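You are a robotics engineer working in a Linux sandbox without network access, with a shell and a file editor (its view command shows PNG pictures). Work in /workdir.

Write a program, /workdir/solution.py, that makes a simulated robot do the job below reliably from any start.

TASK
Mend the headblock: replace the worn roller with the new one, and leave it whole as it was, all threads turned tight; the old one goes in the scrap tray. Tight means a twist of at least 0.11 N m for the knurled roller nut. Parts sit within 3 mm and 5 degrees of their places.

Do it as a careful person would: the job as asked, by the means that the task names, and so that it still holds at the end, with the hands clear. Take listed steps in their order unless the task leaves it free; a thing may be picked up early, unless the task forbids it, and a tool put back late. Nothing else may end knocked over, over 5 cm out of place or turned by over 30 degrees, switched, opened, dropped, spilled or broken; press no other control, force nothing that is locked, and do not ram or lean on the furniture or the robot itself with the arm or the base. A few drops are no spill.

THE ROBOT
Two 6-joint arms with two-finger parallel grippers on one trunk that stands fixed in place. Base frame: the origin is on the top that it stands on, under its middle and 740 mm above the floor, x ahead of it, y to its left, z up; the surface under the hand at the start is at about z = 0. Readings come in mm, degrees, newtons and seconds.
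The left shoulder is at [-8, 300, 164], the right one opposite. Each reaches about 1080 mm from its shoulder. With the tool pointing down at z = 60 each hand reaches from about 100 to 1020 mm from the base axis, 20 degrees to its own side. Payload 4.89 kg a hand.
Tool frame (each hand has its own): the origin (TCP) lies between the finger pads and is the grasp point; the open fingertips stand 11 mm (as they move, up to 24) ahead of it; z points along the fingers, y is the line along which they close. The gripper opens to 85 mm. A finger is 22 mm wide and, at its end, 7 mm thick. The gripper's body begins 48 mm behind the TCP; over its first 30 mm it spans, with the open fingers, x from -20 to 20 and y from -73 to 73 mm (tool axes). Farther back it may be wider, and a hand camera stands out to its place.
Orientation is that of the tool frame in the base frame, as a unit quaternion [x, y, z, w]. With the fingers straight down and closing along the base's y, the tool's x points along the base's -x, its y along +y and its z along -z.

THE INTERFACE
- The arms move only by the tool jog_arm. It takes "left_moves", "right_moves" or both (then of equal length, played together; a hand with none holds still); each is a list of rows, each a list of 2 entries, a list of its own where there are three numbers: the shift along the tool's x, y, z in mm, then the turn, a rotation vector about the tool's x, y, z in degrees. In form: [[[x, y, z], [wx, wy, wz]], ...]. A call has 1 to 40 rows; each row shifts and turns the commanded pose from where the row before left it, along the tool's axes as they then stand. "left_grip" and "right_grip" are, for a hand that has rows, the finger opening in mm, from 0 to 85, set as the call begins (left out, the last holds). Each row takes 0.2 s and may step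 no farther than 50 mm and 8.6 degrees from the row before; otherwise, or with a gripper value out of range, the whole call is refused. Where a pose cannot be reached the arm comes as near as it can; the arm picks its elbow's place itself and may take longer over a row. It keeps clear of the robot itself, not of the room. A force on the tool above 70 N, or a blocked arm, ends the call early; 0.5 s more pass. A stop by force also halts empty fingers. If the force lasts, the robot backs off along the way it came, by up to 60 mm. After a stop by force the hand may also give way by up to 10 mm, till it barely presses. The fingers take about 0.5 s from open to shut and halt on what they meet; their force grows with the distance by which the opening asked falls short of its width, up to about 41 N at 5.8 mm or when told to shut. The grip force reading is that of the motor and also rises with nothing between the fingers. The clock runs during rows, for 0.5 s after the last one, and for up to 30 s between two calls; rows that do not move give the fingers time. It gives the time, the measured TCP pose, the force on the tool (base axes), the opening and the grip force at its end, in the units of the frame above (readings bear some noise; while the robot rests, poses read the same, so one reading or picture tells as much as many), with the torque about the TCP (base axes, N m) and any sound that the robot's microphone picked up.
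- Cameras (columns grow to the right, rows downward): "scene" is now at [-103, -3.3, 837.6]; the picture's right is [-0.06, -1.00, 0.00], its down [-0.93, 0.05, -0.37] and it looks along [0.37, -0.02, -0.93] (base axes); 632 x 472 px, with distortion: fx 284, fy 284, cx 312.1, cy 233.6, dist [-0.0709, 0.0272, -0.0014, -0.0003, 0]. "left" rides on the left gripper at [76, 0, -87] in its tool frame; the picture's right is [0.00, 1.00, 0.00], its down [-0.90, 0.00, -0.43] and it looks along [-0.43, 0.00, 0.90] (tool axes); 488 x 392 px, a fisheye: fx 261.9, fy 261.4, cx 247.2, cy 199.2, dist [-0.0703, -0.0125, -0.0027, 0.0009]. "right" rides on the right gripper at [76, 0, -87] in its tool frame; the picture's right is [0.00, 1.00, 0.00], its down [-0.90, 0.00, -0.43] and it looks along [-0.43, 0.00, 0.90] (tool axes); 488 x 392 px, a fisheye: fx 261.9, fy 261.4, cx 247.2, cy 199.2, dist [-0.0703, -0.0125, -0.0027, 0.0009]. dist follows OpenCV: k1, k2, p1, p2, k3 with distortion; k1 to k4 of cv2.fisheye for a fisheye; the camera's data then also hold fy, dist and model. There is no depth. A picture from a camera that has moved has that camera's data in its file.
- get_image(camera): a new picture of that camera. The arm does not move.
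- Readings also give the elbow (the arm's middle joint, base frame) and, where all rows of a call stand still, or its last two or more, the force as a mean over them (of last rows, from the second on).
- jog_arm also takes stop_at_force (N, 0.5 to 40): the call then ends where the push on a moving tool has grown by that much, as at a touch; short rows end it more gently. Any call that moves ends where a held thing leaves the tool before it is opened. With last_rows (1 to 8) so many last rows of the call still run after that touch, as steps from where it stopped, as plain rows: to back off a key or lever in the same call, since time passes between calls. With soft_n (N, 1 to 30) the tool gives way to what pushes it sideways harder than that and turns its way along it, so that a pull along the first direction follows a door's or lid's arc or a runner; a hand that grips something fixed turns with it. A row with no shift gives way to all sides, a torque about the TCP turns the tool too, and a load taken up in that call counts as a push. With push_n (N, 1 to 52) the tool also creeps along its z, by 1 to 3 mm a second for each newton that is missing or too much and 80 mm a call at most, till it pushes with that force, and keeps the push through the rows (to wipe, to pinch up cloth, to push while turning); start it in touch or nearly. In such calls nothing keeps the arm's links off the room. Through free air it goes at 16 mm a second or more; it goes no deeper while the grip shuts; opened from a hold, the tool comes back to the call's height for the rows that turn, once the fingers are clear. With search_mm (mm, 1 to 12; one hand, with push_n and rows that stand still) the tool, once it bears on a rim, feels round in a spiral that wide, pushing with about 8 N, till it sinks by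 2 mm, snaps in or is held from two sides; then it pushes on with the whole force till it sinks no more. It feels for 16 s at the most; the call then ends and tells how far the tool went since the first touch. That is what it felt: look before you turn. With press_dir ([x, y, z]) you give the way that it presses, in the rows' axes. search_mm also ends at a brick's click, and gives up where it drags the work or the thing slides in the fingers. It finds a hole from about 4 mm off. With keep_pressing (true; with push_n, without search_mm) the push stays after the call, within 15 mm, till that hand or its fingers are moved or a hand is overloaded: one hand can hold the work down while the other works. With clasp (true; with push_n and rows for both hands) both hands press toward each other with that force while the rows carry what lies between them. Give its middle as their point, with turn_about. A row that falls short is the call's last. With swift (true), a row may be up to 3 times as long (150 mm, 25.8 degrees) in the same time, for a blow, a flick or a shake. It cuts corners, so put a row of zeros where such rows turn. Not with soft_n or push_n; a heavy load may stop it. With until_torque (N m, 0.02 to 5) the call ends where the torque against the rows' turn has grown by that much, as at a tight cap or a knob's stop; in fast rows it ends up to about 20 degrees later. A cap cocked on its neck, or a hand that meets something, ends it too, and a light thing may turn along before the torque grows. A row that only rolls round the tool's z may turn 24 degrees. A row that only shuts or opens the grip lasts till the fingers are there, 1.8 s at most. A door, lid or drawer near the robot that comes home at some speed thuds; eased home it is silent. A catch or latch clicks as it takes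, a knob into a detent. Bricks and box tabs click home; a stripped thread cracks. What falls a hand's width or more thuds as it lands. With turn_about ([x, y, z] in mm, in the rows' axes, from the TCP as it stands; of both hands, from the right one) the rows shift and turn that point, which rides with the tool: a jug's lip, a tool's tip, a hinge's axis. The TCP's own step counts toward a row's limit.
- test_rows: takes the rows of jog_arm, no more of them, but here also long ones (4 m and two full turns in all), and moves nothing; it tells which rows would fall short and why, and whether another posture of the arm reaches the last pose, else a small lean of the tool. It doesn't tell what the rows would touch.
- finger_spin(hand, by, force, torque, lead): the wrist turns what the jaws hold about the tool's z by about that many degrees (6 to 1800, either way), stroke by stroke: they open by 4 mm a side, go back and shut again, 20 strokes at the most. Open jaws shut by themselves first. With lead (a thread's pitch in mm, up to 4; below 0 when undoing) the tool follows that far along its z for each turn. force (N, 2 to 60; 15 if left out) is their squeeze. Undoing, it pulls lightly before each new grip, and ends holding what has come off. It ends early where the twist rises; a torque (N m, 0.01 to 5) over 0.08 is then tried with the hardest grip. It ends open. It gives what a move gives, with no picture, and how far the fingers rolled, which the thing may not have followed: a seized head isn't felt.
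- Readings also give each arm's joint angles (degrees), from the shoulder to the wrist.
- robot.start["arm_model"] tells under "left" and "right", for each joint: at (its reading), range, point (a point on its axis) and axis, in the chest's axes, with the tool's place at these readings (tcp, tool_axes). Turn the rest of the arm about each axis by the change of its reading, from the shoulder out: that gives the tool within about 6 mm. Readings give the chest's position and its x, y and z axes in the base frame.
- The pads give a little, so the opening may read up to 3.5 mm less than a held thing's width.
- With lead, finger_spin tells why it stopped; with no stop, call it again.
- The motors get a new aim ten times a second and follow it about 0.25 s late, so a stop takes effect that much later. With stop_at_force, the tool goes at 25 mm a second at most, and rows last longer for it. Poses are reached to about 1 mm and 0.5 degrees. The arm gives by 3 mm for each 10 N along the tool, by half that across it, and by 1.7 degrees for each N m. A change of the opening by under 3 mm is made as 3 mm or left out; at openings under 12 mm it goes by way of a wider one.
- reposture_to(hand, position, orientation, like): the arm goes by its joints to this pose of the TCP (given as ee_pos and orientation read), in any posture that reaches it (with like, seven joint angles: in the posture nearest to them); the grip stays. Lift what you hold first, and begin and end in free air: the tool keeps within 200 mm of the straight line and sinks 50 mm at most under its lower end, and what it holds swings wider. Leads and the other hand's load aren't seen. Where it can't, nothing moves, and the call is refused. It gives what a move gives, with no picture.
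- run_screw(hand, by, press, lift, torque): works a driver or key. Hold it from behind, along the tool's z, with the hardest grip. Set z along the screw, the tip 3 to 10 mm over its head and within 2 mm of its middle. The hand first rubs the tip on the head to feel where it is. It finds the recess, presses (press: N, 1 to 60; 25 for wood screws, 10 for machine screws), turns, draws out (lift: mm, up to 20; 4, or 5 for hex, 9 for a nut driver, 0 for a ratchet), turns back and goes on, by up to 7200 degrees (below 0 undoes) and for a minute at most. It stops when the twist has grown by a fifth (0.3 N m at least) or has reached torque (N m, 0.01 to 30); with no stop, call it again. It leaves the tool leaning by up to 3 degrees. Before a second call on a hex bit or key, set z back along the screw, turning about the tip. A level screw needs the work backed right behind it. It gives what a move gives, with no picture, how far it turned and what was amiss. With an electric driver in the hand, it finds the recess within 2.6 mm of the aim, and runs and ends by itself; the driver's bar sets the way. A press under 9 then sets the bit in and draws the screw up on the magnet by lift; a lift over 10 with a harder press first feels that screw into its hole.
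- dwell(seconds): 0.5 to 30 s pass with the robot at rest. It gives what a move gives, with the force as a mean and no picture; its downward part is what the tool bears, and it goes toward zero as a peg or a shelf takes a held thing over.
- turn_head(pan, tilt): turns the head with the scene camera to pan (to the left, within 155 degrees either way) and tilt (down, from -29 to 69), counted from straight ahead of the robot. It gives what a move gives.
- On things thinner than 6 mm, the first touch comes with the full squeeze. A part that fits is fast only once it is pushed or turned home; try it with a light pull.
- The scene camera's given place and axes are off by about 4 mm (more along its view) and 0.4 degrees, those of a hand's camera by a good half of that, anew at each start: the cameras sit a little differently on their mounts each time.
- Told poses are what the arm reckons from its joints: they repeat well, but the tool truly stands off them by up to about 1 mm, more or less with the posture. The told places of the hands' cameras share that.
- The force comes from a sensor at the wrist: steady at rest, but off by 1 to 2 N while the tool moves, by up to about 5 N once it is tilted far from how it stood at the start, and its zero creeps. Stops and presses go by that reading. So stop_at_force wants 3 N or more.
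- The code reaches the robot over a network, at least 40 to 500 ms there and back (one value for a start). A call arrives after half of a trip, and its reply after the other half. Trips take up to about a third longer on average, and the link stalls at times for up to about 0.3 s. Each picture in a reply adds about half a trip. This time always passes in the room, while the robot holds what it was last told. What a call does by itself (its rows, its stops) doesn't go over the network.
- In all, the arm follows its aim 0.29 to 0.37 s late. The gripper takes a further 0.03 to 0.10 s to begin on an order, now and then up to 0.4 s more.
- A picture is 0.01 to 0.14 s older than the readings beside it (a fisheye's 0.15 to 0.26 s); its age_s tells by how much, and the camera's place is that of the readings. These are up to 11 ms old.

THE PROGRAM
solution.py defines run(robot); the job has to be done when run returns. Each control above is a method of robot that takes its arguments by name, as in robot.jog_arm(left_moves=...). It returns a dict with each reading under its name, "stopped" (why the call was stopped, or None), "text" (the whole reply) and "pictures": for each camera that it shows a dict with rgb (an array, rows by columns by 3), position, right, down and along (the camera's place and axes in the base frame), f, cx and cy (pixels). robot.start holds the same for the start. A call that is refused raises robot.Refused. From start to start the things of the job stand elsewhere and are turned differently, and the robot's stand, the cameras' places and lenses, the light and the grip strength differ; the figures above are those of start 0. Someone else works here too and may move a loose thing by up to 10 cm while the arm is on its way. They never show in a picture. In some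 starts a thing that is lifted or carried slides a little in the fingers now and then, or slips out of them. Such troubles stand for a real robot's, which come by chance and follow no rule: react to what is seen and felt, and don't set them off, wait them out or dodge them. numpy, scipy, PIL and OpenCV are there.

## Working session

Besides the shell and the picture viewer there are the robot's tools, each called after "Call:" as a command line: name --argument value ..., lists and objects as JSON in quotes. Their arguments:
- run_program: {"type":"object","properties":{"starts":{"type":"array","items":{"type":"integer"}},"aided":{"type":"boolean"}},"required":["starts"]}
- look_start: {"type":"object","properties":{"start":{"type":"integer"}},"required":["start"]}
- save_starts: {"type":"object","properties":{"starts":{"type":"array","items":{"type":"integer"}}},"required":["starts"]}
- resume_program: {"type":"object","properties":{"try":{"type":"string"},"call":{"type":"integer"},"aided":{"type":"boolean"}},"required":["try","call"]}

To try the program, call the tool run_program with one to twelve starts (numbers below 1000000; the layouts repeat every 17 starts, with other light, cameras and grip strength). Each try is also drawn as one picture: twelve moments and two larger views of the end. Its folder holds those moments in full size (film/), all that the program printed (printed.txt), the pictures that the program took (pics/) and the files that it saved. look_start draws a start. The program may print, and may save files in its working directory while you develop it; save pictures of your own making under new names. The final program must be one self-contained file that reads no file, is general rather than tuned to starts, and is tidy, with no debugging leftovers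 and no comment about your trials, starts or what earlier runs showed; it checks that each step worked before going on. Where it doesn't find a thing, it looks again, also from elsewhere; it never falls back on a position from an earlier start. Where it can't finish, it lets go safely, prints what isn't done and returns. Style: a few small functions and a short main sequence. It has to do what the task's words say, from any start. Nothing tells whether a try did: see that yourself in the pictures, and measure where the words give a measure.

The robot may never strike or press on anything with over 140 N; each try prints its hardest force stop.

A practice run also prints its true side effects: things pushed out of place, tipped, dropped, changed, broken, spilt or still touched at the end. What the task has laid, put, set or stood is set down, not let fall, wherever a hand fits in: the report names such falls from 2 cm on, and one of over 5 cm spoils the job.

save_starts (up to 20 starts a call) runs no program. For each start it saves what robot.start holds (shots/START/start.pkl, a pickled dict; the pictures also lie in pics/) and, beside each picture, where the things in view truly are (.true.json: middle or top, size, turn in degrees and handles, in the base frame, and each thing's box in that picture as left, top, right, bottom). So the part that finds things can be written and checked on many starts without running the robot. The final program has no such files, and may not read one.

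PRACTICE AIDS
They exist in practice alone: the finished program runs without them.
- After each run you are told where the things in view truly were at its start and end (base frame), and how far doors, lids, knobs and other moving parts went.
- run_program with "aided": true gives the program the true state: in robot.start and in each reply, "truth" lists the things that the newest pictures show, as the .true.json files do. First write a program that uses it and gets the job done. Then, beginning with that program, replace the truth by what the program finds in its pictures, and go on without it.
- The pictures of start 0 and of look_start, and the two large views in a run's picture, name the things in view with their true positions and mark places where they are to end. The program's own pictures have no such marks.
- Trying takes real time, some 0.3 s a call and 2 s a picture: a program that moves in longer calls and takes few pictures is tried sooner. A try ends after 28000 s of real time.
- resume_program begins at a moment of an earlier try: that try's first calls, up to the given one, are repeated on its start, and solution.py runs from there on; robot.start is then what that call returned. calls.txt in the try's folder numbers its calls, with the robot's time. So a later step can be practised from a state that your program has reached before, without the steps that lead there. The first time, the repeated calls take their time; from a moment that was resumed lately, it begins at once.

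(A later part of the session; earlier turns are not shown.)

```bash
cd /workdir; mkdir -p v; python3 -c "
import pickle, cv2, numpy as np
ims=[]
for i in range(17):
    s=pickle.load(open(f'shots/{i}/start.pkl','rb'))
    print(i,s['left_ee_pos'],s['left_orientation'],s['right_ee_pos'],s['right_orientation'],s.get('head pan, tilt'),s['pictures']['scene']['position'],s['pictures']['scene']['along'],s['pictures']['scene']['f'], s['left_joint angles'], s['right_joint angles'], s['chest position'])
    im=s['pictures']['scene']['rgb'][90:330,130:530]
    im=im.copy(); cv2.putText(im,str(i),(5,20),0,0.7,(255,255,0),2)
    ims.append(im)
ims.append(np.zeros_like(ims[0]))
for k in range(2):
    g=np.vstack([np.hstack(ims[k*9+r*3:k*9+r*3+3]) for r in range(3)])
    cv2.imwrite(f'v/m{k}.png',cv2.resize(g,None,fx=1.4,fy=1.4,interpolation=cv2.INTER_CUBIC)[:,:,::-1])
"
```

```text
0 [560.8, -17.5, 342.4] [0.0, 1.0, 0.0, 0.0] [373.0, -418.5, 329.3] [-0.001, 1.0, 0.0, 0.0] [-3.3, 68.2] [-103.    -3.3  837.6] [ 0.3703 -0.0211 -0.9287] 284.0 [29.5, 22.2, 0.0, 63.9, 86.0, 90.0, 29.5] [-25.1, -29.2, 0.0, 113.9, 84.7, 90.0, -25.2] [-0.1, 0.2, 164.0]
1 [628.0, -4.4, 261.6] [0.0, 1.0, 0.0, 0.0] [286.0, -379.5, 276.0] [0.0, 1.0, 0.0, 0.002] [11.4, 68.9] [-105.    11.1  836.9] [ 0.3529  0.0714 -0.9329] 274.3 [25.9, 28.9, 0.0, 65.8, 94.7, 90.0, 25.9] [-25.7, -45.4, 0.0, 127.3, 82.0, 89.9, -25.6] [0.1, 0.1, 163.8]
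2 [475.1, 6.4, 276.4] [-0.001, 1.0, 0.0, 0.0] [281.6, -381.8, 265.8] [-0.001, 1.0, 0.0, 0.0] None [ -60.8   17.4 1010.3] [ 0.2146 -0.0655 -0.9745] 513.0 [31.7, 11.3, 0.0, 87.8, 99.2, 90.0, 31.8] [-26.9, -46.6, 0.0, 129.0, 82.4, 90.0, -27.0] [0.1, -0.0, 163.8]
3 [388.4, -14.9, 349.4] [-0.001, 1.0, 0.0, 0.0] [485.5, -448.4, 346.9] [-0.001, 1.0, 0.0, 0.0] None [-352.3  330.6  746.1] [ 0.5836 -0.5231 -0.6211] 502.8 [38.7, 4.9, 0.0, 84.6, 89.5, 90.0, 38.8] [-22.2, -11.8, 0.0, 100.5, 88.6, 90.0, -22.2] [-0.1, 0.1, 163.8]
4 [467.2, 83.0, 341.7] [0.0, 1.0, 0.0, 0.0] [537.4, -474.4, 342.3] [0.001, 1.0, 0.0, 0.0] [-2.8, 69.3] [-104.4   -2.7  836.5] [ 0.3535 -0.017  -0.9353] 326.3 [24.9, 2.7, 0.0, 88.0, 90.6, 90.0, 24.9] [-22.7, -4.2, 0.0, 94.7, 90.6, 90.0, -22.6] [0.1, -0.1, 163.9]
5 [560.9, -5.2, 327.2] [-0.001, 1.0, 0.0, 0.0] [370.0, -421.6, 362.5] [0.0, 1.0, -0.001, 0.0] None [  -8.8 -212.2 1003. ] [ 0.362   0.1714 -0.9163] 513.4 [28.6, 20.9, 0.0, 67.9, 88.9, 90.0, 28.6] [-25.9, -29.1, 0.0, 109.0, 79.9, 90.1, -25.9] [0.2, -0.1, 163.9]
6 [560.6, 18.5, 355.6] [0.0, 1.0, 0.001, 0.0] [303.0, -366.3, 323.9] [0.002, 1.0, 0.0, 0.0] None [-296.3  418.3  659.1] [ 0.5318 -0.6405 -0.5541] 594.0 [26.7, 18.8, 0.0, 66.6, 85.4, 90.0, 26.7] [-20.1, -40.3, 0.0, 118.8, 78.6, 90.0, -19.9] [-0.1, 0.0, 164.1]
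7 [472.9, -43.3, 279.1] [0.0, 1.0, 0.0, 0.0] [371.5, -420.3, 317.0] [-0.001, 1.0, 0.001, 0.001] None [ -58.7 -129.7 1036.1] [ 0.2712  0.0621 -0.9605] 487.0 [35.8, 16.1, 0.0, 81.5, 97.5, 90.0, 35.9] [-25.7, -29.7, 0.0, 115.9, 86.3, 89.9, -25.7] [-0.0, -0.0, 163.9]
8 [383.9, -58.5, 305.9] [0.0, 1.0, 0.0, 0.0] [223.1, -317.5, 346.6] [0.0, 1.0, 0.0, 0.001] None [-373.4  362.9  790.7] [ 0.5572 -0.5079 -0.657 ] 594.0 [42.5, 9.7, 0.0, 85.4, 95.1, 90.0, 42.5] [-12.1, -49.8, 0.0, 117.3, 67.6, 89.9, -12.1] [0.1, -0.1, 164.1]
9 [474.3, -4.1, 296.3] [0.0, 1.0, 0.0, 0.0] [316.2, -789.2, 335.6] [0.0, 1.0, 0.0, 0.0] None [-250.7  185.9  843. ] [ 0.5552 -0.3886 -0.7354] 594.0 [32.6, 11.9, 0.0, 84.2, 96.1, 90.0, 32.6] [-72.6, -8.5, 0.0, 99.5, 91.0, 90.0, -72.6] [0.0, 0.0, 164.0]
10 [473.6, -34.0, 262.5] [0.0, 1.0, 0.0, 0.0] [424.9, -438.3, 265.7] [0.001, 1.0, 0.0, -0.002] None [-280.9  159.3  867.3] [ 0.5361 -0.3481 -0.7691] 564.4 [35.1, 15.5, 0.0, 84.7, 100.2, 90.0, 35.1] [-24.3, -20.3, 0.0, 118.3, 97.8, 90.1, -24.2] [0.0, -0.0, 163.9]
11 [473.5, -31.7, 301.2] [0.0, 1.0, 0.0, 0.0] [384.7, -408.7, 332.7] [0.001, 1.0, 0.0, 0.001] [-13.5, 69.4] [-105.3  -13.1  834.4] [ 0.3418 -0.0816 -0.9362] 327.9 [34.9, 14.6, 0.0, 80.1, 94.6, 90.0, 34.9] [-22.4, -27.4, 0.0, 112.5, 85.3, 90.0, -22.3] [-0.1, 0.1, 163.9]
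12 [385.1, -53.5, 358.9] [0.0, 1.0, 0.0, 0.0] [377.1, -415.1, 334.7] [0.0, 1.0, 0.0, 0.0] None [-73.2 937.2 779.2] [ 0.1954 -0.8146 -0.5461] 594.0 [42.1, 9.1, 0.0, 78.4, 87.6, 90.0, 42.1] [-24.1, -28.5, 0.0, 112.8, 84.2, 90.0, -24.2] [0.0, 0.1, 164.0]
13 [558.7, -53.8, 309.3] [0.0, 1.0, 0.0, 0.0] [357.8, -431.4, 353.8] [-0.001, 1.0, 0.0, 0.0] None [-100.7    8.1 1015.3] [ 0.3597 -0.1212 -0.9251] 512.0 [32.3, 25.5, 0.0, 64.0, 89.4, 90.0, 32.3] [-29.0, -31.2, 0.0, 111.1, 80.0, 90.0, -29.1] [-0.1, 0.0, 164.1]
14 [381.1, -73.8, 362.6] [0.0, 1.0, 0.0, 0.0] [436.4, -464.4, 264.4] [-0.001, 1.0, 0.0, 0.0] None [-258.   366.3  678.1] [ 0.4756 -0.6252 -0.6189] 524.8 [43.8, 11.2, 0.0, 75.3, 86.5, 90.0, 43.9] [-27.5, -18.2, 0.0, 117.2, 98.9, 90.0, -27.5] [0.1, -0.0, 164.0]
15 [560.1, 25.9, 365.0] [-0.001, 1.0, 0.0, 0.001] [391.7, -401.8, 367.3] [-0.002, 1.0, -0.001, 0.0] None [-568.3  495.3  920.3] [ 0.6163 -0.5379 -0.5751] 594.0 [26.1, 18.1, 0.0, 66.2, 84.4, 90.0, 26.2] [-20.6, -25.6, 0.0, 106.5, 81.0, 90.0, -20.8] [0.0, -0.0, 164.0]
16 [639.6, 174.9, 267.7] [0.0, 1.0, 0.0, -0.001] [499.4, -256.6, 308.0] [0.0, 1.0, -0.001, 0.0] None [    9.  -1293.1   453.9] [ 0.1748  0.9558 -0.2366] 594.0 [10.6, 17.5, 0.0, 81.3, 98.7, 90.0, 10.6] [3.8, -5.5, 0.0, 100.9, 95.4, 90.1, 3.8] [0.2, 0.1, 164.1]
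```

View /workdir/v/m0.png

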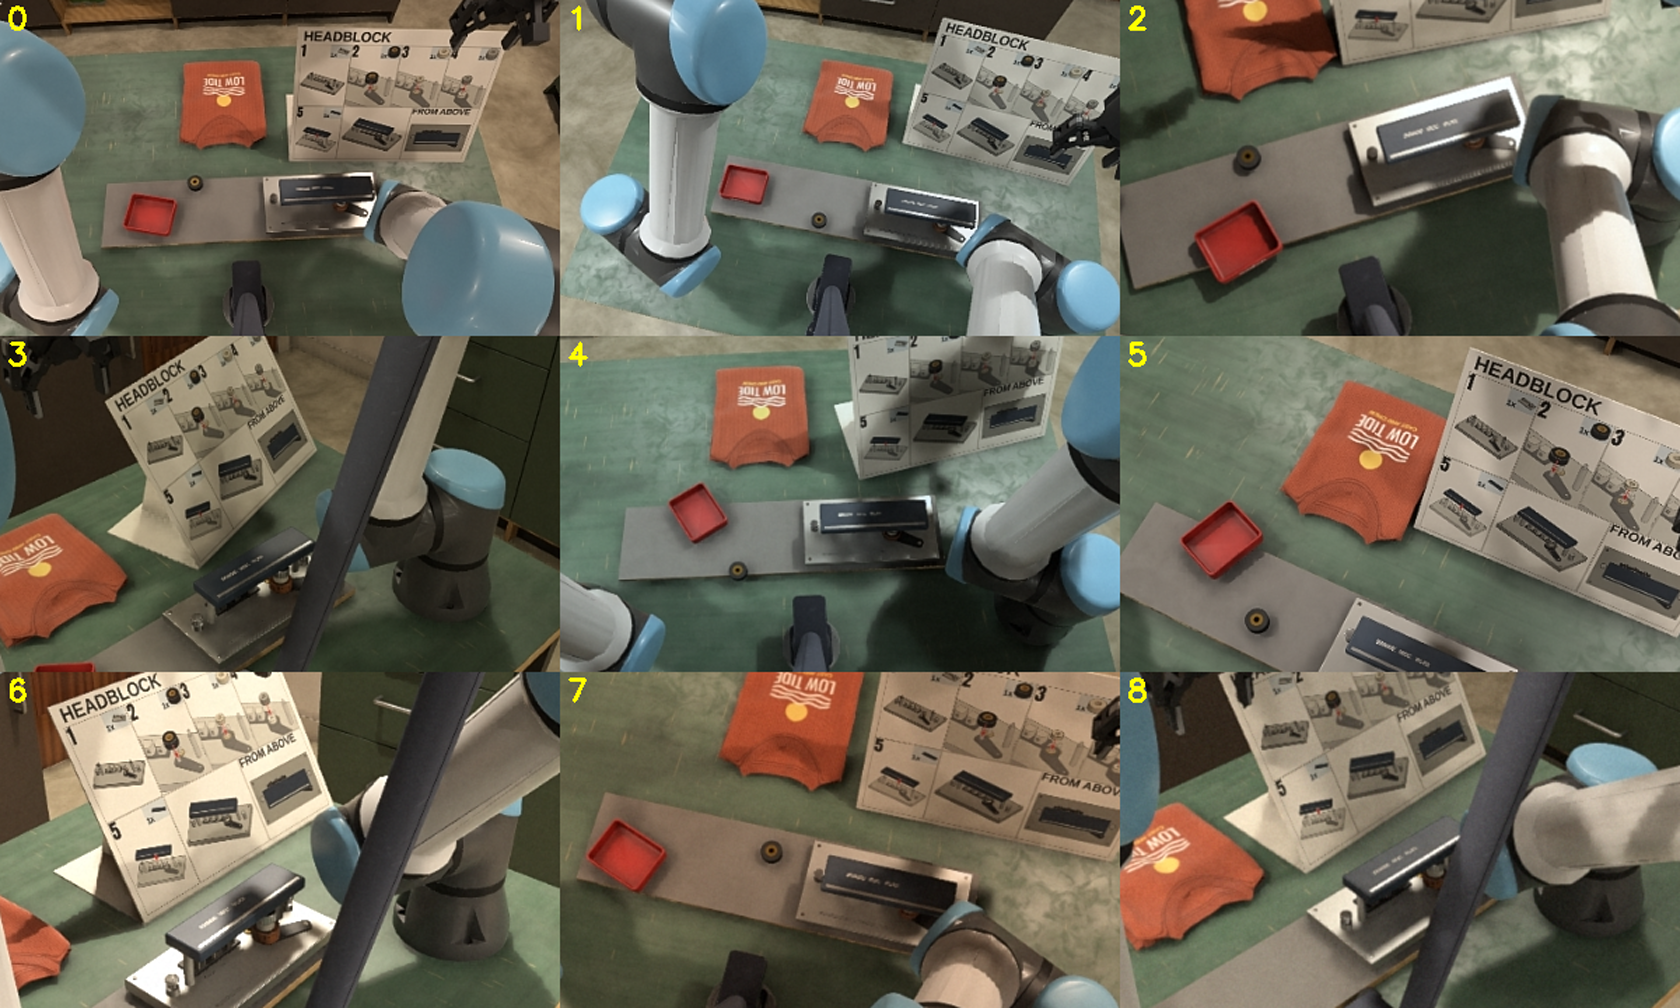

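View /workdir/v/m1.png

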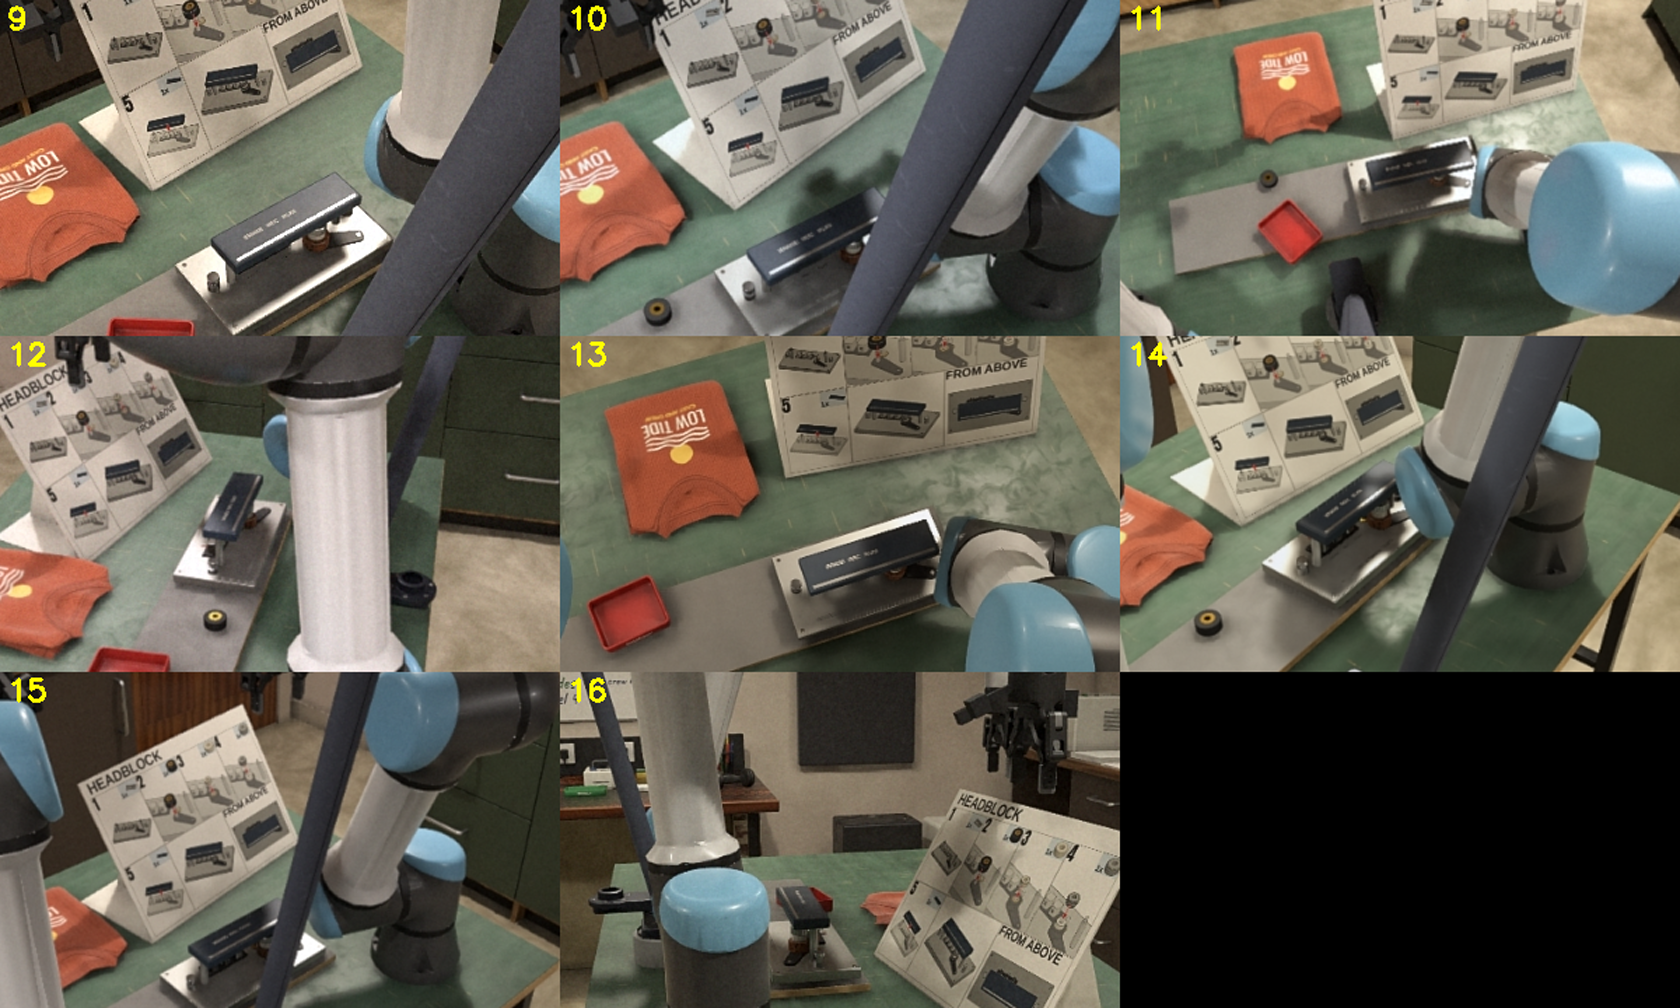

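```bash
cd /workdir; python3 -c "
import pickle, cv2, numpy as np
ims=[]
for i in (3,8,13,16,14,12):
    s=pickle.load(open(f'shots/{i}/start.pkl','rb'))
    im=s['pictures']['scene']['rgb'].copy(); cv2.putText(im,str(i),(5,20),0,0.7,(255,255,0),2)
    ims.append(im)
g=np.vstack([np.hstack(ims[r*3:r*3+3]) for r in range(2)])
cv2.imwrite(f'v/m0.png',g[:,:,::-1])
"
```

```text
(no output)
```

View /workdir/v/m0.png

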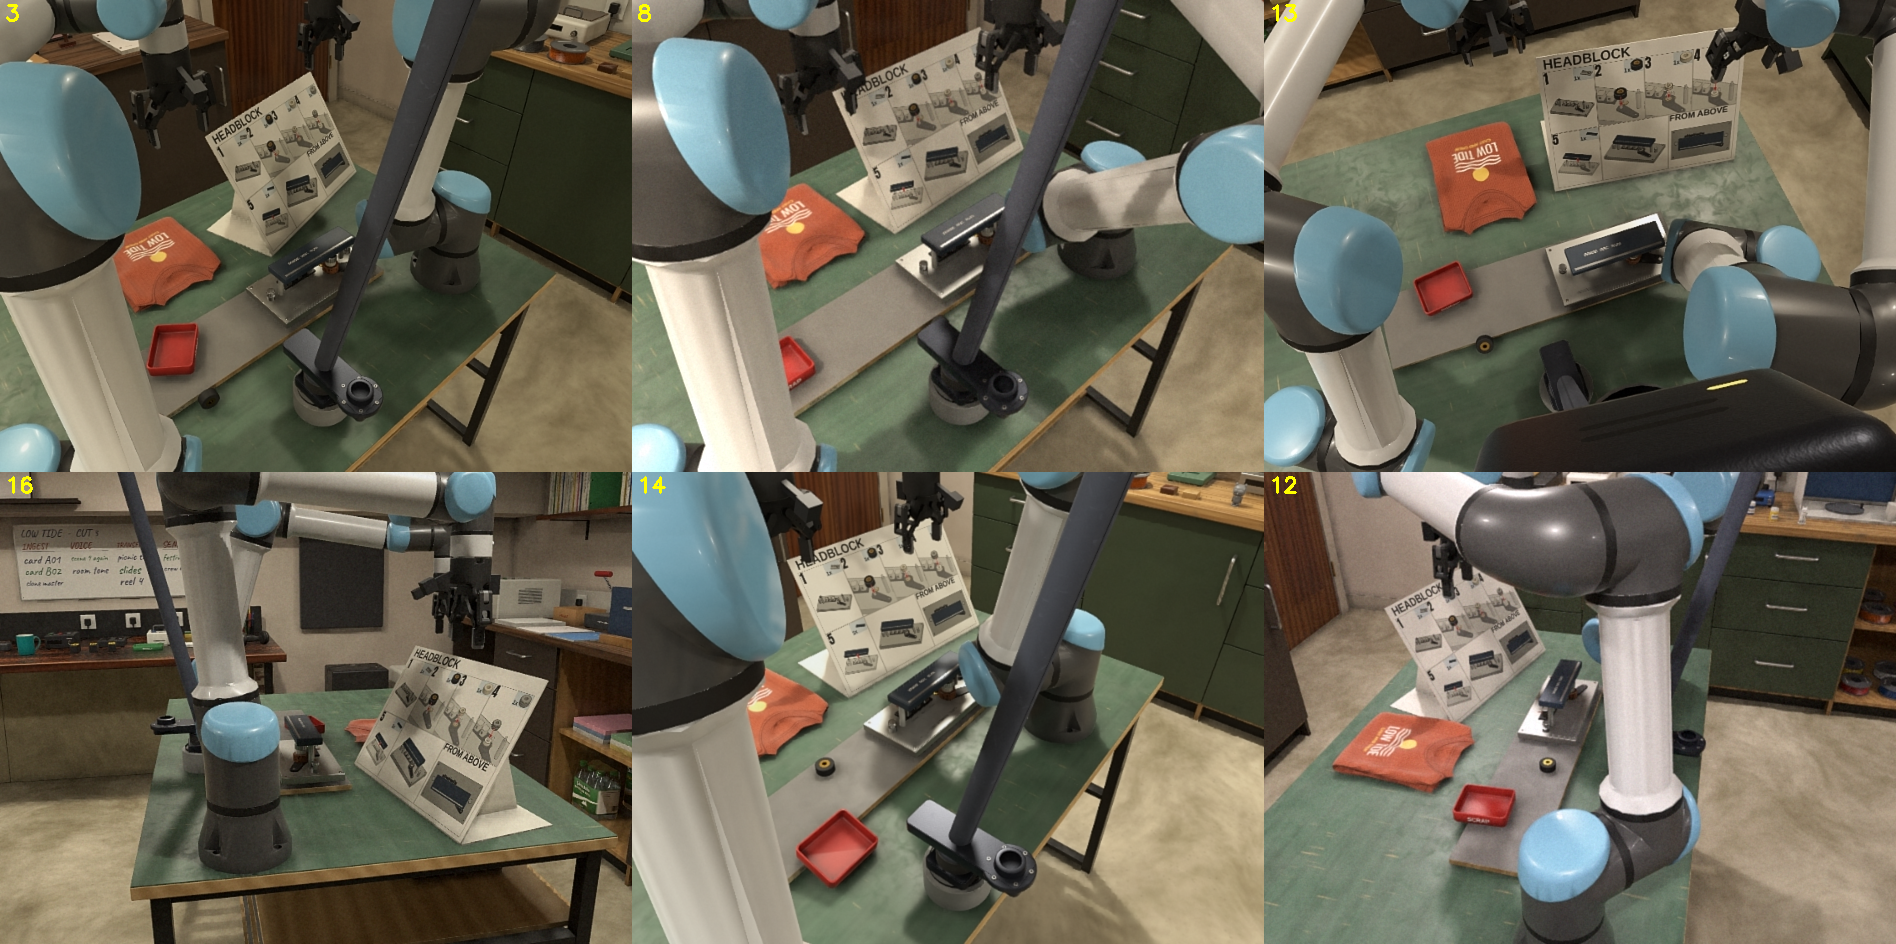

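```bash
cd /workdir; mkdir -p dev; cat > dev/base.py <<'EOF'
import numpy as np, cv2, pickle, json
from scipy.spatial.transform import Rotation as Rot

def pose(r, hand='left'):
    return np.array(r[hand+'_ee_pos'], float), Rot.from_quat(r[hand+'_orientation']).as_matrix()

def down(yaw=0.0, pitch=0.0):
    """tool down; yaw about base z; pitch: fingers lean away from the camera side (positive)"""
    R0 = np.array([[-1,0,0],[0,1,0],[0,0,-1]], float)
    return Rot.from_euler('z', yaw, degrees=True).as_matrix() @ Rot.from_euler('y', -pitch, degrees=True).as_matrix() @ R0

def rows_to(p0, R0, p1, R1, step=40.0, turn=8.0):
    rv = Rot.from_matrix(R0.T @ R1).as_rotvec(degrees=True)
    n = int(max(1, np.ceil(np.linalg.norm(p1-p0)/step), np.ceil(np.linalg.norm(rv)/turn)))
    rows = []; R = R0
    for i in range(n):
        rows.append([(R.T @ (p1-p0)/n).tolist(), (rv/n).tolist()])
        R = R @ Rot.from_rotvec(rv/n, degrees=True).as_matrix()
    return rows

class Arm:
    def __init__(s, robot, hand='left'):
        s.robot, s.hand, s.r = robot, hand, robot.start
    def pose(s): return pose(s.r, s.hand)
    def jog(s, rows, grip=None, **kw):
        kw[s.hand+'_moves'] = rows
        if grip is not None: kw[s.hand+'_grip'] = grip
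        s.r = s.robot.jog_arm(**kw); s.log('jog'); return s.r
    def log(s, tag):
        r, h = s.r, s.hand
        print(tag, 't', r['time_s'], r[h+'_ee_pos'], 'F', r[h+'_force'], 'T', r[h+'_torque'], 'w', r[h+'_grip_width'], r[h+'_grip_force'], 'stop:', r['stopped'], list(r.get('pictures', {})), [k for k in r if 'sound' in k and r[k]])
    def go(s, p, R=None, step=40.0, grip=None, **kw):
        p0, R0 = s.pose()
        rows = rows_to(p0, R0, np.array(p, float), R0 if R is None else R, step)
        for i in range(0, len(rows), 40):
            s.jog(rows[i:i+40], grip, **kw)
        return s.r
    def pic(s, name=None):
        r = s.robot.get_image(camera=s.hand)
        if name: pickle.dump(r, open(name+'.pkl','wb'))
        return r
EOF
cat > dev/e1.py <<'EOF'
def run(robot):
    a = Arm(robot)
    print([k for k in dir(robot) if not k.startswith('_')])
    a.go([300,0,330], down(0)); print(a.r['text'])
    r = a.pic('a0'); print(r['text']); print(r.keys())
    a.go([250,-130,260], down(0,45)); a.pic('a1')
    a.go([215,-150,200], down(0,0)); a.pic('a2')
    a.go([215,-170,140], down(0,0)); a.pic('a3')
    a.go([215,-120,200], down(0,0))
    a.go([215,-100,200], down(-90,0)); a.pic('a4')
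    a.go([215,-20,200], down(-90,0))
    a.go([215,0,90], down(-90,30)); a.pic('a5')
    a.go([215,0,200], down(-90,0)); a.pic('a6')
    print(a.r['text'])
EOF
cat dev/base.py dev/e1.py > solution.py
```

```text
(no output)
```

Call:
run_program --starts '[15]' --aided true

```text
start 15: the program ran to its end; ended at 21 s after 16 calls; force stops 0; side effects: none; picture: runs/002_start15/film.png
truly, at the start (base frame, mm): new roller middle [211.0, 91.0, 23.0], turned -132.0 degrees; knurled roller nut middle [203.0, -208.0, 70.0], turned -90.0 degrees; head cover middle [213.0, -170.0, 95.0], turned -90.0 degrees; worn roller middle [203.0, -208.0, 46.0], turned -90.0 degrees; scrap tray top [215.0, 245.0, 19.0], turned -90.0 degrees; headblock leaflet middle [508.0, -296.0, 133.0], turned -81.0 degrees; crew t-shirt middle [509.0, 40.0, 11.0], its own corners (two of the hem, then the upper outer ends) [[389.0, 16.0, 11.0], [389.0, 83.0, 8.0], [480.0, 112.0, 9.0], [477.0, -33.0, 11.0]], the middle of its top edge [385.0, 39.0, 7.0], 26% lying open; headblock middle [215.0, -170.0, 56.0], turned -90.0 degrees
truly, at the end (base frame, mm): new roller middle [211.0, 91.0, 23.0], turned -132.0 degrees; knurled roller nut middle [203.0, -208.0, 70.0], turned -90.0 degrees; head cover middle [213.0, -170.0, 95.0], turned -90.0 degrees; worn roller middle [203.0, -208.0, 46.0], turned -90.0 degrees; scrap tray top [215.0, 245.0, 19.0], turned -90.0 degrees; headblock board middle [215.0, 0.0, 8.0], turned -90.0 degrees; headblock middle [215.0, -170.0, 56.0], turned -90.0 degrees; scrap tray middle [215.0, 245.0, 28.0], turned -90.0 degrees; headblock leaflet middle [508.0, -296.0, 133.0], turned -81.0 degrees; crew t-shirt middle [509.0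, 40.0, 11.0], its own corners (two of the hem, then the upper outer ends) [[389.0, 16.0, 11.0], [389.0, 83.0, 8.0], [480.0, 112.0, 9.0], [477.0, -33.0, 11.0]], the middle of its top edge [385.0, 39.0, 7.0], 26% lying open
ed', 'start']
jog t 2.2 [299.3, 0.3, 330.2] F [0.1, -0.4, 0.0] T [0.07, 0.03, 0.01] w 85.1 0.1 stop: None [] []
time_s: 2.2
left_ee_pos: [299.3, 0.3, 330.2]
left_orientation: [-0.001, 1.0, 0.0, 0.002]
left_force: [0.1, -0.4, 0.0]
left_torque: [0.07, 0.03, 0.01]
left_grip_width: 85.1
left_grip_force: 0.1
left_joint angles: [44.3, -3.8, 0.0, 96.1, 92.6, 90.1, 44.3]
left_elbow: [35.2, 434.9, 587.9]
right_ee_pos: [391.5, -401.9, 367.3]
right_orientation: [-0.002, 1.0, -0.001, 0.0]
right_force: [-0.1, -0.3, 0.0]
right_torque: [0.05, -0.01, 0.0]
right_grip_width: 85.1
right_grip_force: 0.1
right_joint angles: [-20.6, -25.6, 0.0, 106.5, 81.0, 90.0, -20.8]
right_elbow: [-108.9, -348.9, 546.9]
left joints allow a turn about the tool's z of: [220.0, -130.0]
chest position: [0.0, -0.0, 164.0]
chest axes: [[1.0, 0.0, 0.0], [0.0, 1.0, 0.0], [0.0, 0.0, 1.0]]
taken
dict_keys(['stopped', 'text', 'taken', 'truth', 'pictures'])
jog t 4.8 [249.4, -130.1, 260.5] F [-1.2, 0.9, -0.9] T [-0.06, -0.19, -0.11] w 85.1 0.1 stop: None [] []
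jog t 7.4 [214.8, -149.6, 199.7] F [0.5, 0.2, 0.0] T [-0.02, 0.07, 0.02] w 85.1 0.1 stop: None [] []
jog t 9.3 [215.1, -170.2, 139.7] F [-0.3, -0.1, -0.1] T [0.02, -0.04, 0.01] w 85.1 0.0 stop: None [] []
jog t 11.1 [215.5, -119.7, 199.7] F [-0.1, 0.1, -0.5] T [-0.02, -0.01, 0.01] w 85.1 0.1 stop: None [] []
jog t 14.5 [215.2, -100.0, 200.0] F [0.2, -0.7, -0.3] T [0.11, 0.02, 0.01] w 85.1 0.0 stop: None [] []
jog t 16.4 [214.9, -19.4, 199.5] F [0.3, -0.3, -0.5] T [0.06, 0.04, 0.01] w 85.1 0.0 stop: None [] []
jog t 18.2 [215.4, -0.0, 91.1] F [0.3, -0.6, -1.0] T [0.03, 0.05, 0.01] w 85.1 0.2 stop: None [] []
jog t 20.5 [213.9, -0.1, 199.6] F [0.0, 0.3, -0.5] T [-0.02, 0.01, 0.0] w 85.1 0.1 stop: None [] []
time_s: 20.5
left_ee_pos: [213.9, -0.1, 199.6]
left_orientation: [0.707, 0.708, 0.001, -0.001]
left_force: [0.0, 0.3, -0.5]
left_torque: [-0.02, 0.01, 0.0]
left_grip_width: 85.1
left_grip_force: 0.1
left_joint angles: [52.5, -4.9, 0.0, 116.8, 111.8, 90.0, -37.4]
left_elbow: [31.9, 444.9, 587.0]
right_ee_pos: [391.5, -402.0, 367.3]
right_orientation: [-0.002, 1.0, -0.001, 0.0]
right_force: [-0.2, -0.2, 0.0]
right_torque: [0.03, -0.03, -0.01]
right_grip_width: 85.1
right_grip_force: 0.0
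right_joint angles: [-20.6, -25.6, 0.0, 106.5, 81.0, 90.1, -20.8]
right_elbow: [-108.9, -348.9, 546.9]
left joints allow a turn about the tool's z of: [130.0, -210.0]
chest position: [0.0, -0.0, 164.0]
chest axes: [[1.0, 0.0, 0.0], [0.0, 1.0, 0.0], [0.0, 0.0, 1.0]]
```

```bash
cd /workdir; ls -R runs/002_start15 | head -60; head -c 600 runs/002_start15/printed.txt; cat runs/002_start15/calls.txt | head; cat > dev/mont.py <<'EOF'
import sys, cv2, numpy as np
out=sys.argv[1]; sc=float(sys.argv[2]); nc=int(sys.argv[3]); fs=sys.argv[4:]
ims=[]
for f in fs:
    im=cv2.resize(cv2.imread(f),None,fx=sc,fy=sc,interpolation=cv2.INTER_CUBIC if sc>1 else cv2.INTER_AREA)
    cv2.putText(im,'/'.join(f.split('/')[-3::2])[-28:],(5,15),0,0.45,(0,255,255),1); ims.append(im)
h=max(i.shape[0] for i in ims); w=max(i.shape[1] for i in ims)
ims=[np.pad(i,((0,h-i.shape[0]),(0,w-i.shape[1]),(0,0))) for i in ims]
while len(ims)%nc: ims.append(np.zeros_like(ims[0]))
cv2.imwrite(out,np.vstack([np.hstack(ims[i:i+nc]) for i in range(0,len(ims),nc)]))
EOF
```

```text
runs/002_start15:
a0.pkl
a1.pkl
a2.pkl
a3.pkl
a4.pkl
a5.pkl
a6.pkl
calls.txt
film
film.png
pics
printed.txt
solution.py

runs/002_start15/film:
00_0s.png
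01_0s.png
02_5s.png
03_5s.png
04_5s.png
05_11s.png
06_11s.png
07_16s.png
08_16s.png
09_16s.png
10_21s.png
11_21s.png

runs/002_start15/pics:
000_left.json
000_left.png
000_right.json
000_right.png
000_scene.json
000_scene.png
002_left.json
002_left.png
004_left.json
004_left.png
007_left.json
007_left.png
009_left.json
009_left.png
013_left.json
013_left.png
017_left.json
017_left.png
019_left.json
019_left.png
['Refused', 'start']
jog t 2.2 [299.3, 0.3, 330.2] F [0.1, -0.4, 0.0] T [0.07, 0.03, 0.01] w 85.1 0.1 stop: None [] []
time_s: 2.2
left_ee_pos: [299.3, 0.3, 330.2]
left_orientation: [-0.001, 1.0, 0.0, 0.002]
left_force: [0.1, -0.4, 0.0]
left_torque: [0.07, 0.03, 0.01]
left_grip_width: 85.1
left_grip_force: 0.1
left_joint angles: [44.3, -3.8, 0.0, 96.1, 92.6, 90.1, 44.3]
left_elbow: [35.2, 434.9, 587.9]
right_ee_pos: [391.5, -401.9, 367.3]
right_orientation: [-0.002, 1.0, -0.001, 0.0]
right_force: [-0.1, -0.3, 0.0]
right_torque: [0.05, -0.01, 0.0]
right_grip_width: 85.1
right_grip_force: 0.1
ri1 2.2 s jog_arm
2 2.5 s get_image
3 4.8 s jog_arm
4 5.1 s get_image
5 7.4 s jog_arm
6 7.7 s get_image
7 9.3 s jog_arm
8 9.6 s get_image
9 11.1 s jog_arm
10 14.5 s jog_arm
```

```bash
cd /workdir; P=runs/002_start15/pics; python3 dev/mont.py v/m0.png 1.8 2 $P/002_left.png $P/004_left.png $P/007_left.png $P/009_left.png;  python3 dev/mont.py v/m1.png 1.3 3 $P/013_left.png $P/017_left.png $P/019_left.png
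```

```text
(no output)
```

View /workdir/v/m0.png

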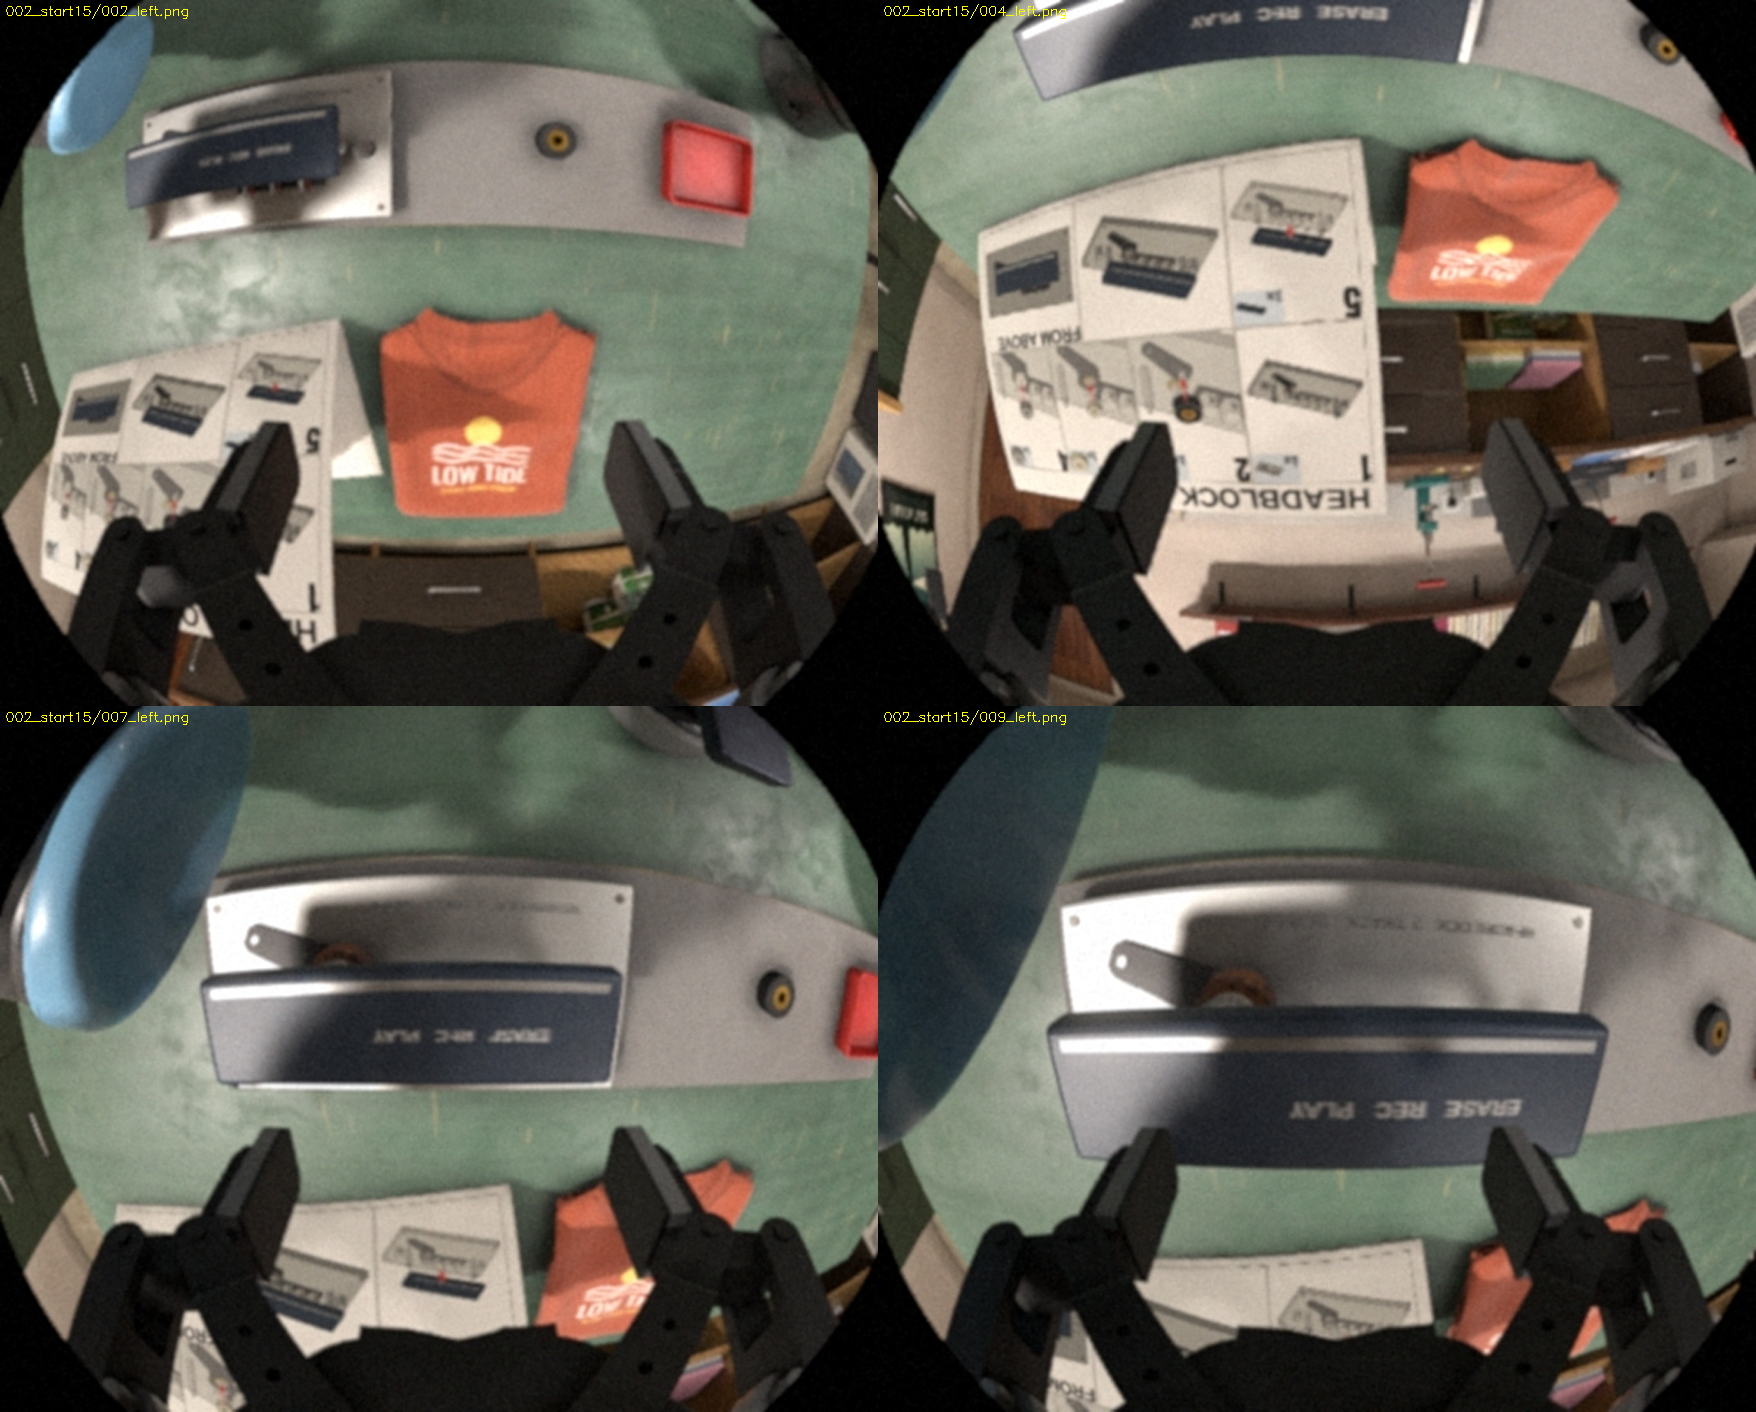

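View /workdir/v/m1.png

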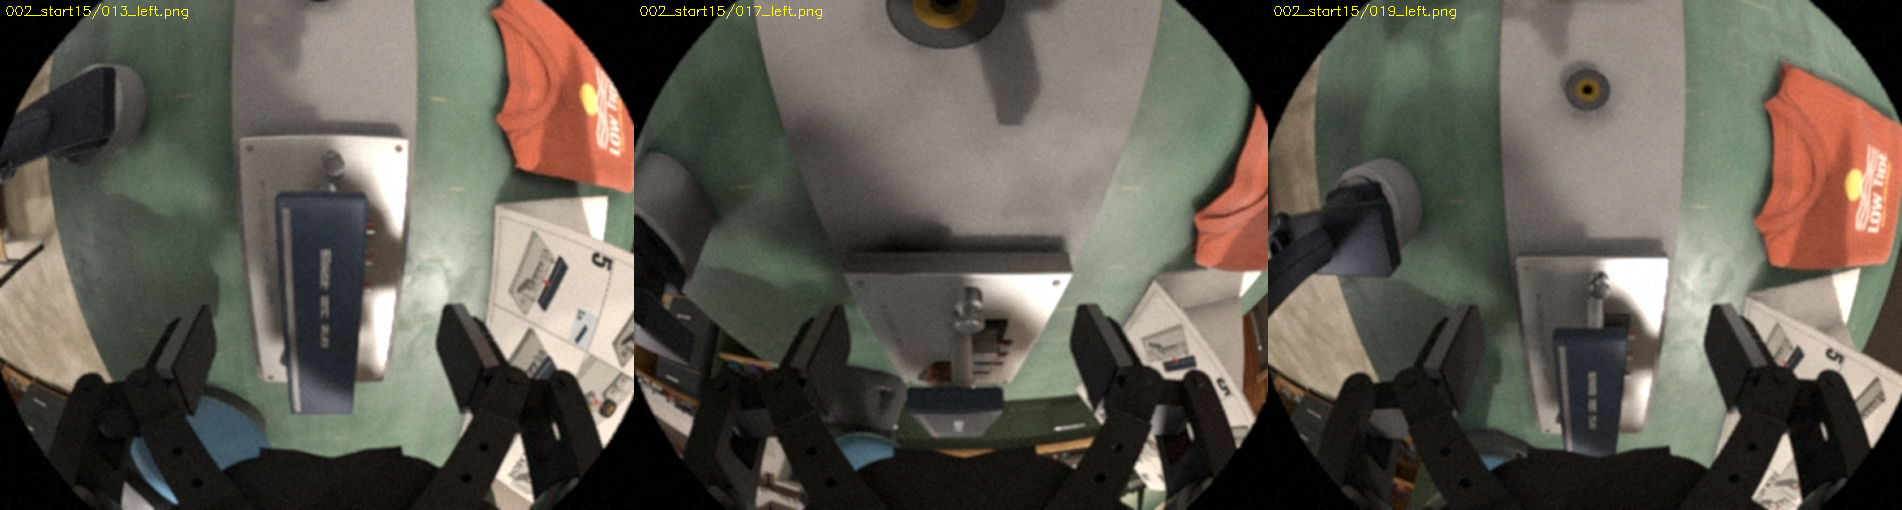

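View /workdir/runs/002_start15/film.png

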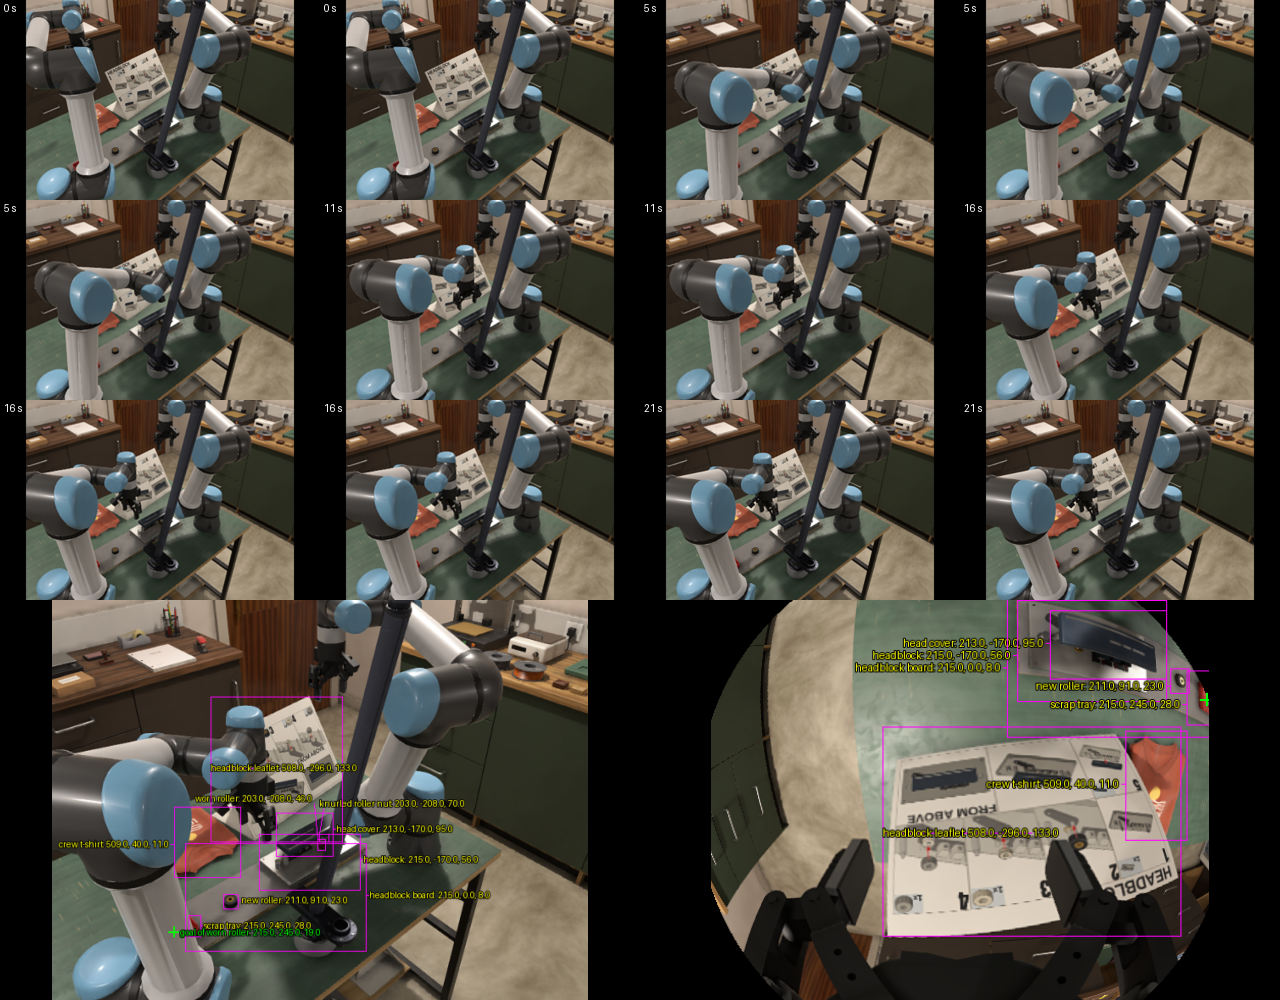

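```bash
cd /workdir; cat > dev/e2.py <<'EOF'
Z=[[0,0,0],[0,0,0]]
def run(robot):
    a = Arm(robot)
    a.go([300,0,330], down(0))
    a.go([213,-170,160], down(-90), grip=75); a.pic('a0')
    a.go([213,-170,109], down(-90), step=10, stop_at_force=8)
    a.jog([Z], grip=0); print(a.r['text']); a.pic('a1')
    for i in range(8):
        a.jog([[[0,0,-2],[0,0,0]]])
    a.go([213,-170,150], down(-90), step=10); a.pic('a2')
    a.go([340,100,150], down(-90))
    a.go([340,100,50], down(-90))
    a.go([340,100,10], down(-90), step=3, stop_at_force=4); print(a.r['text'])
    a.jog([Z], grip=66)
    a.go([340,100,150], down(-90)); a.pic('a3')
    a.go([215,-170,170], down(0)); a.pic('a4')
    a.go([203,-208,120], down(0), grip=50); a.pic('a5')
    a.go([203,-208,120], down(-90)); a.pic('a6')
    a.go([215,-170,150], down(-90)); a.pic('a7')
    a.go([215,-170,150], down(0))
    a.go([215,-190,110], down(0,35)); a.pic('a8')
    a.go([215,-170,150], down(0))
EOF
cat dev/base.py dev/e2.py > solution.py
```

```text
(no output)
```

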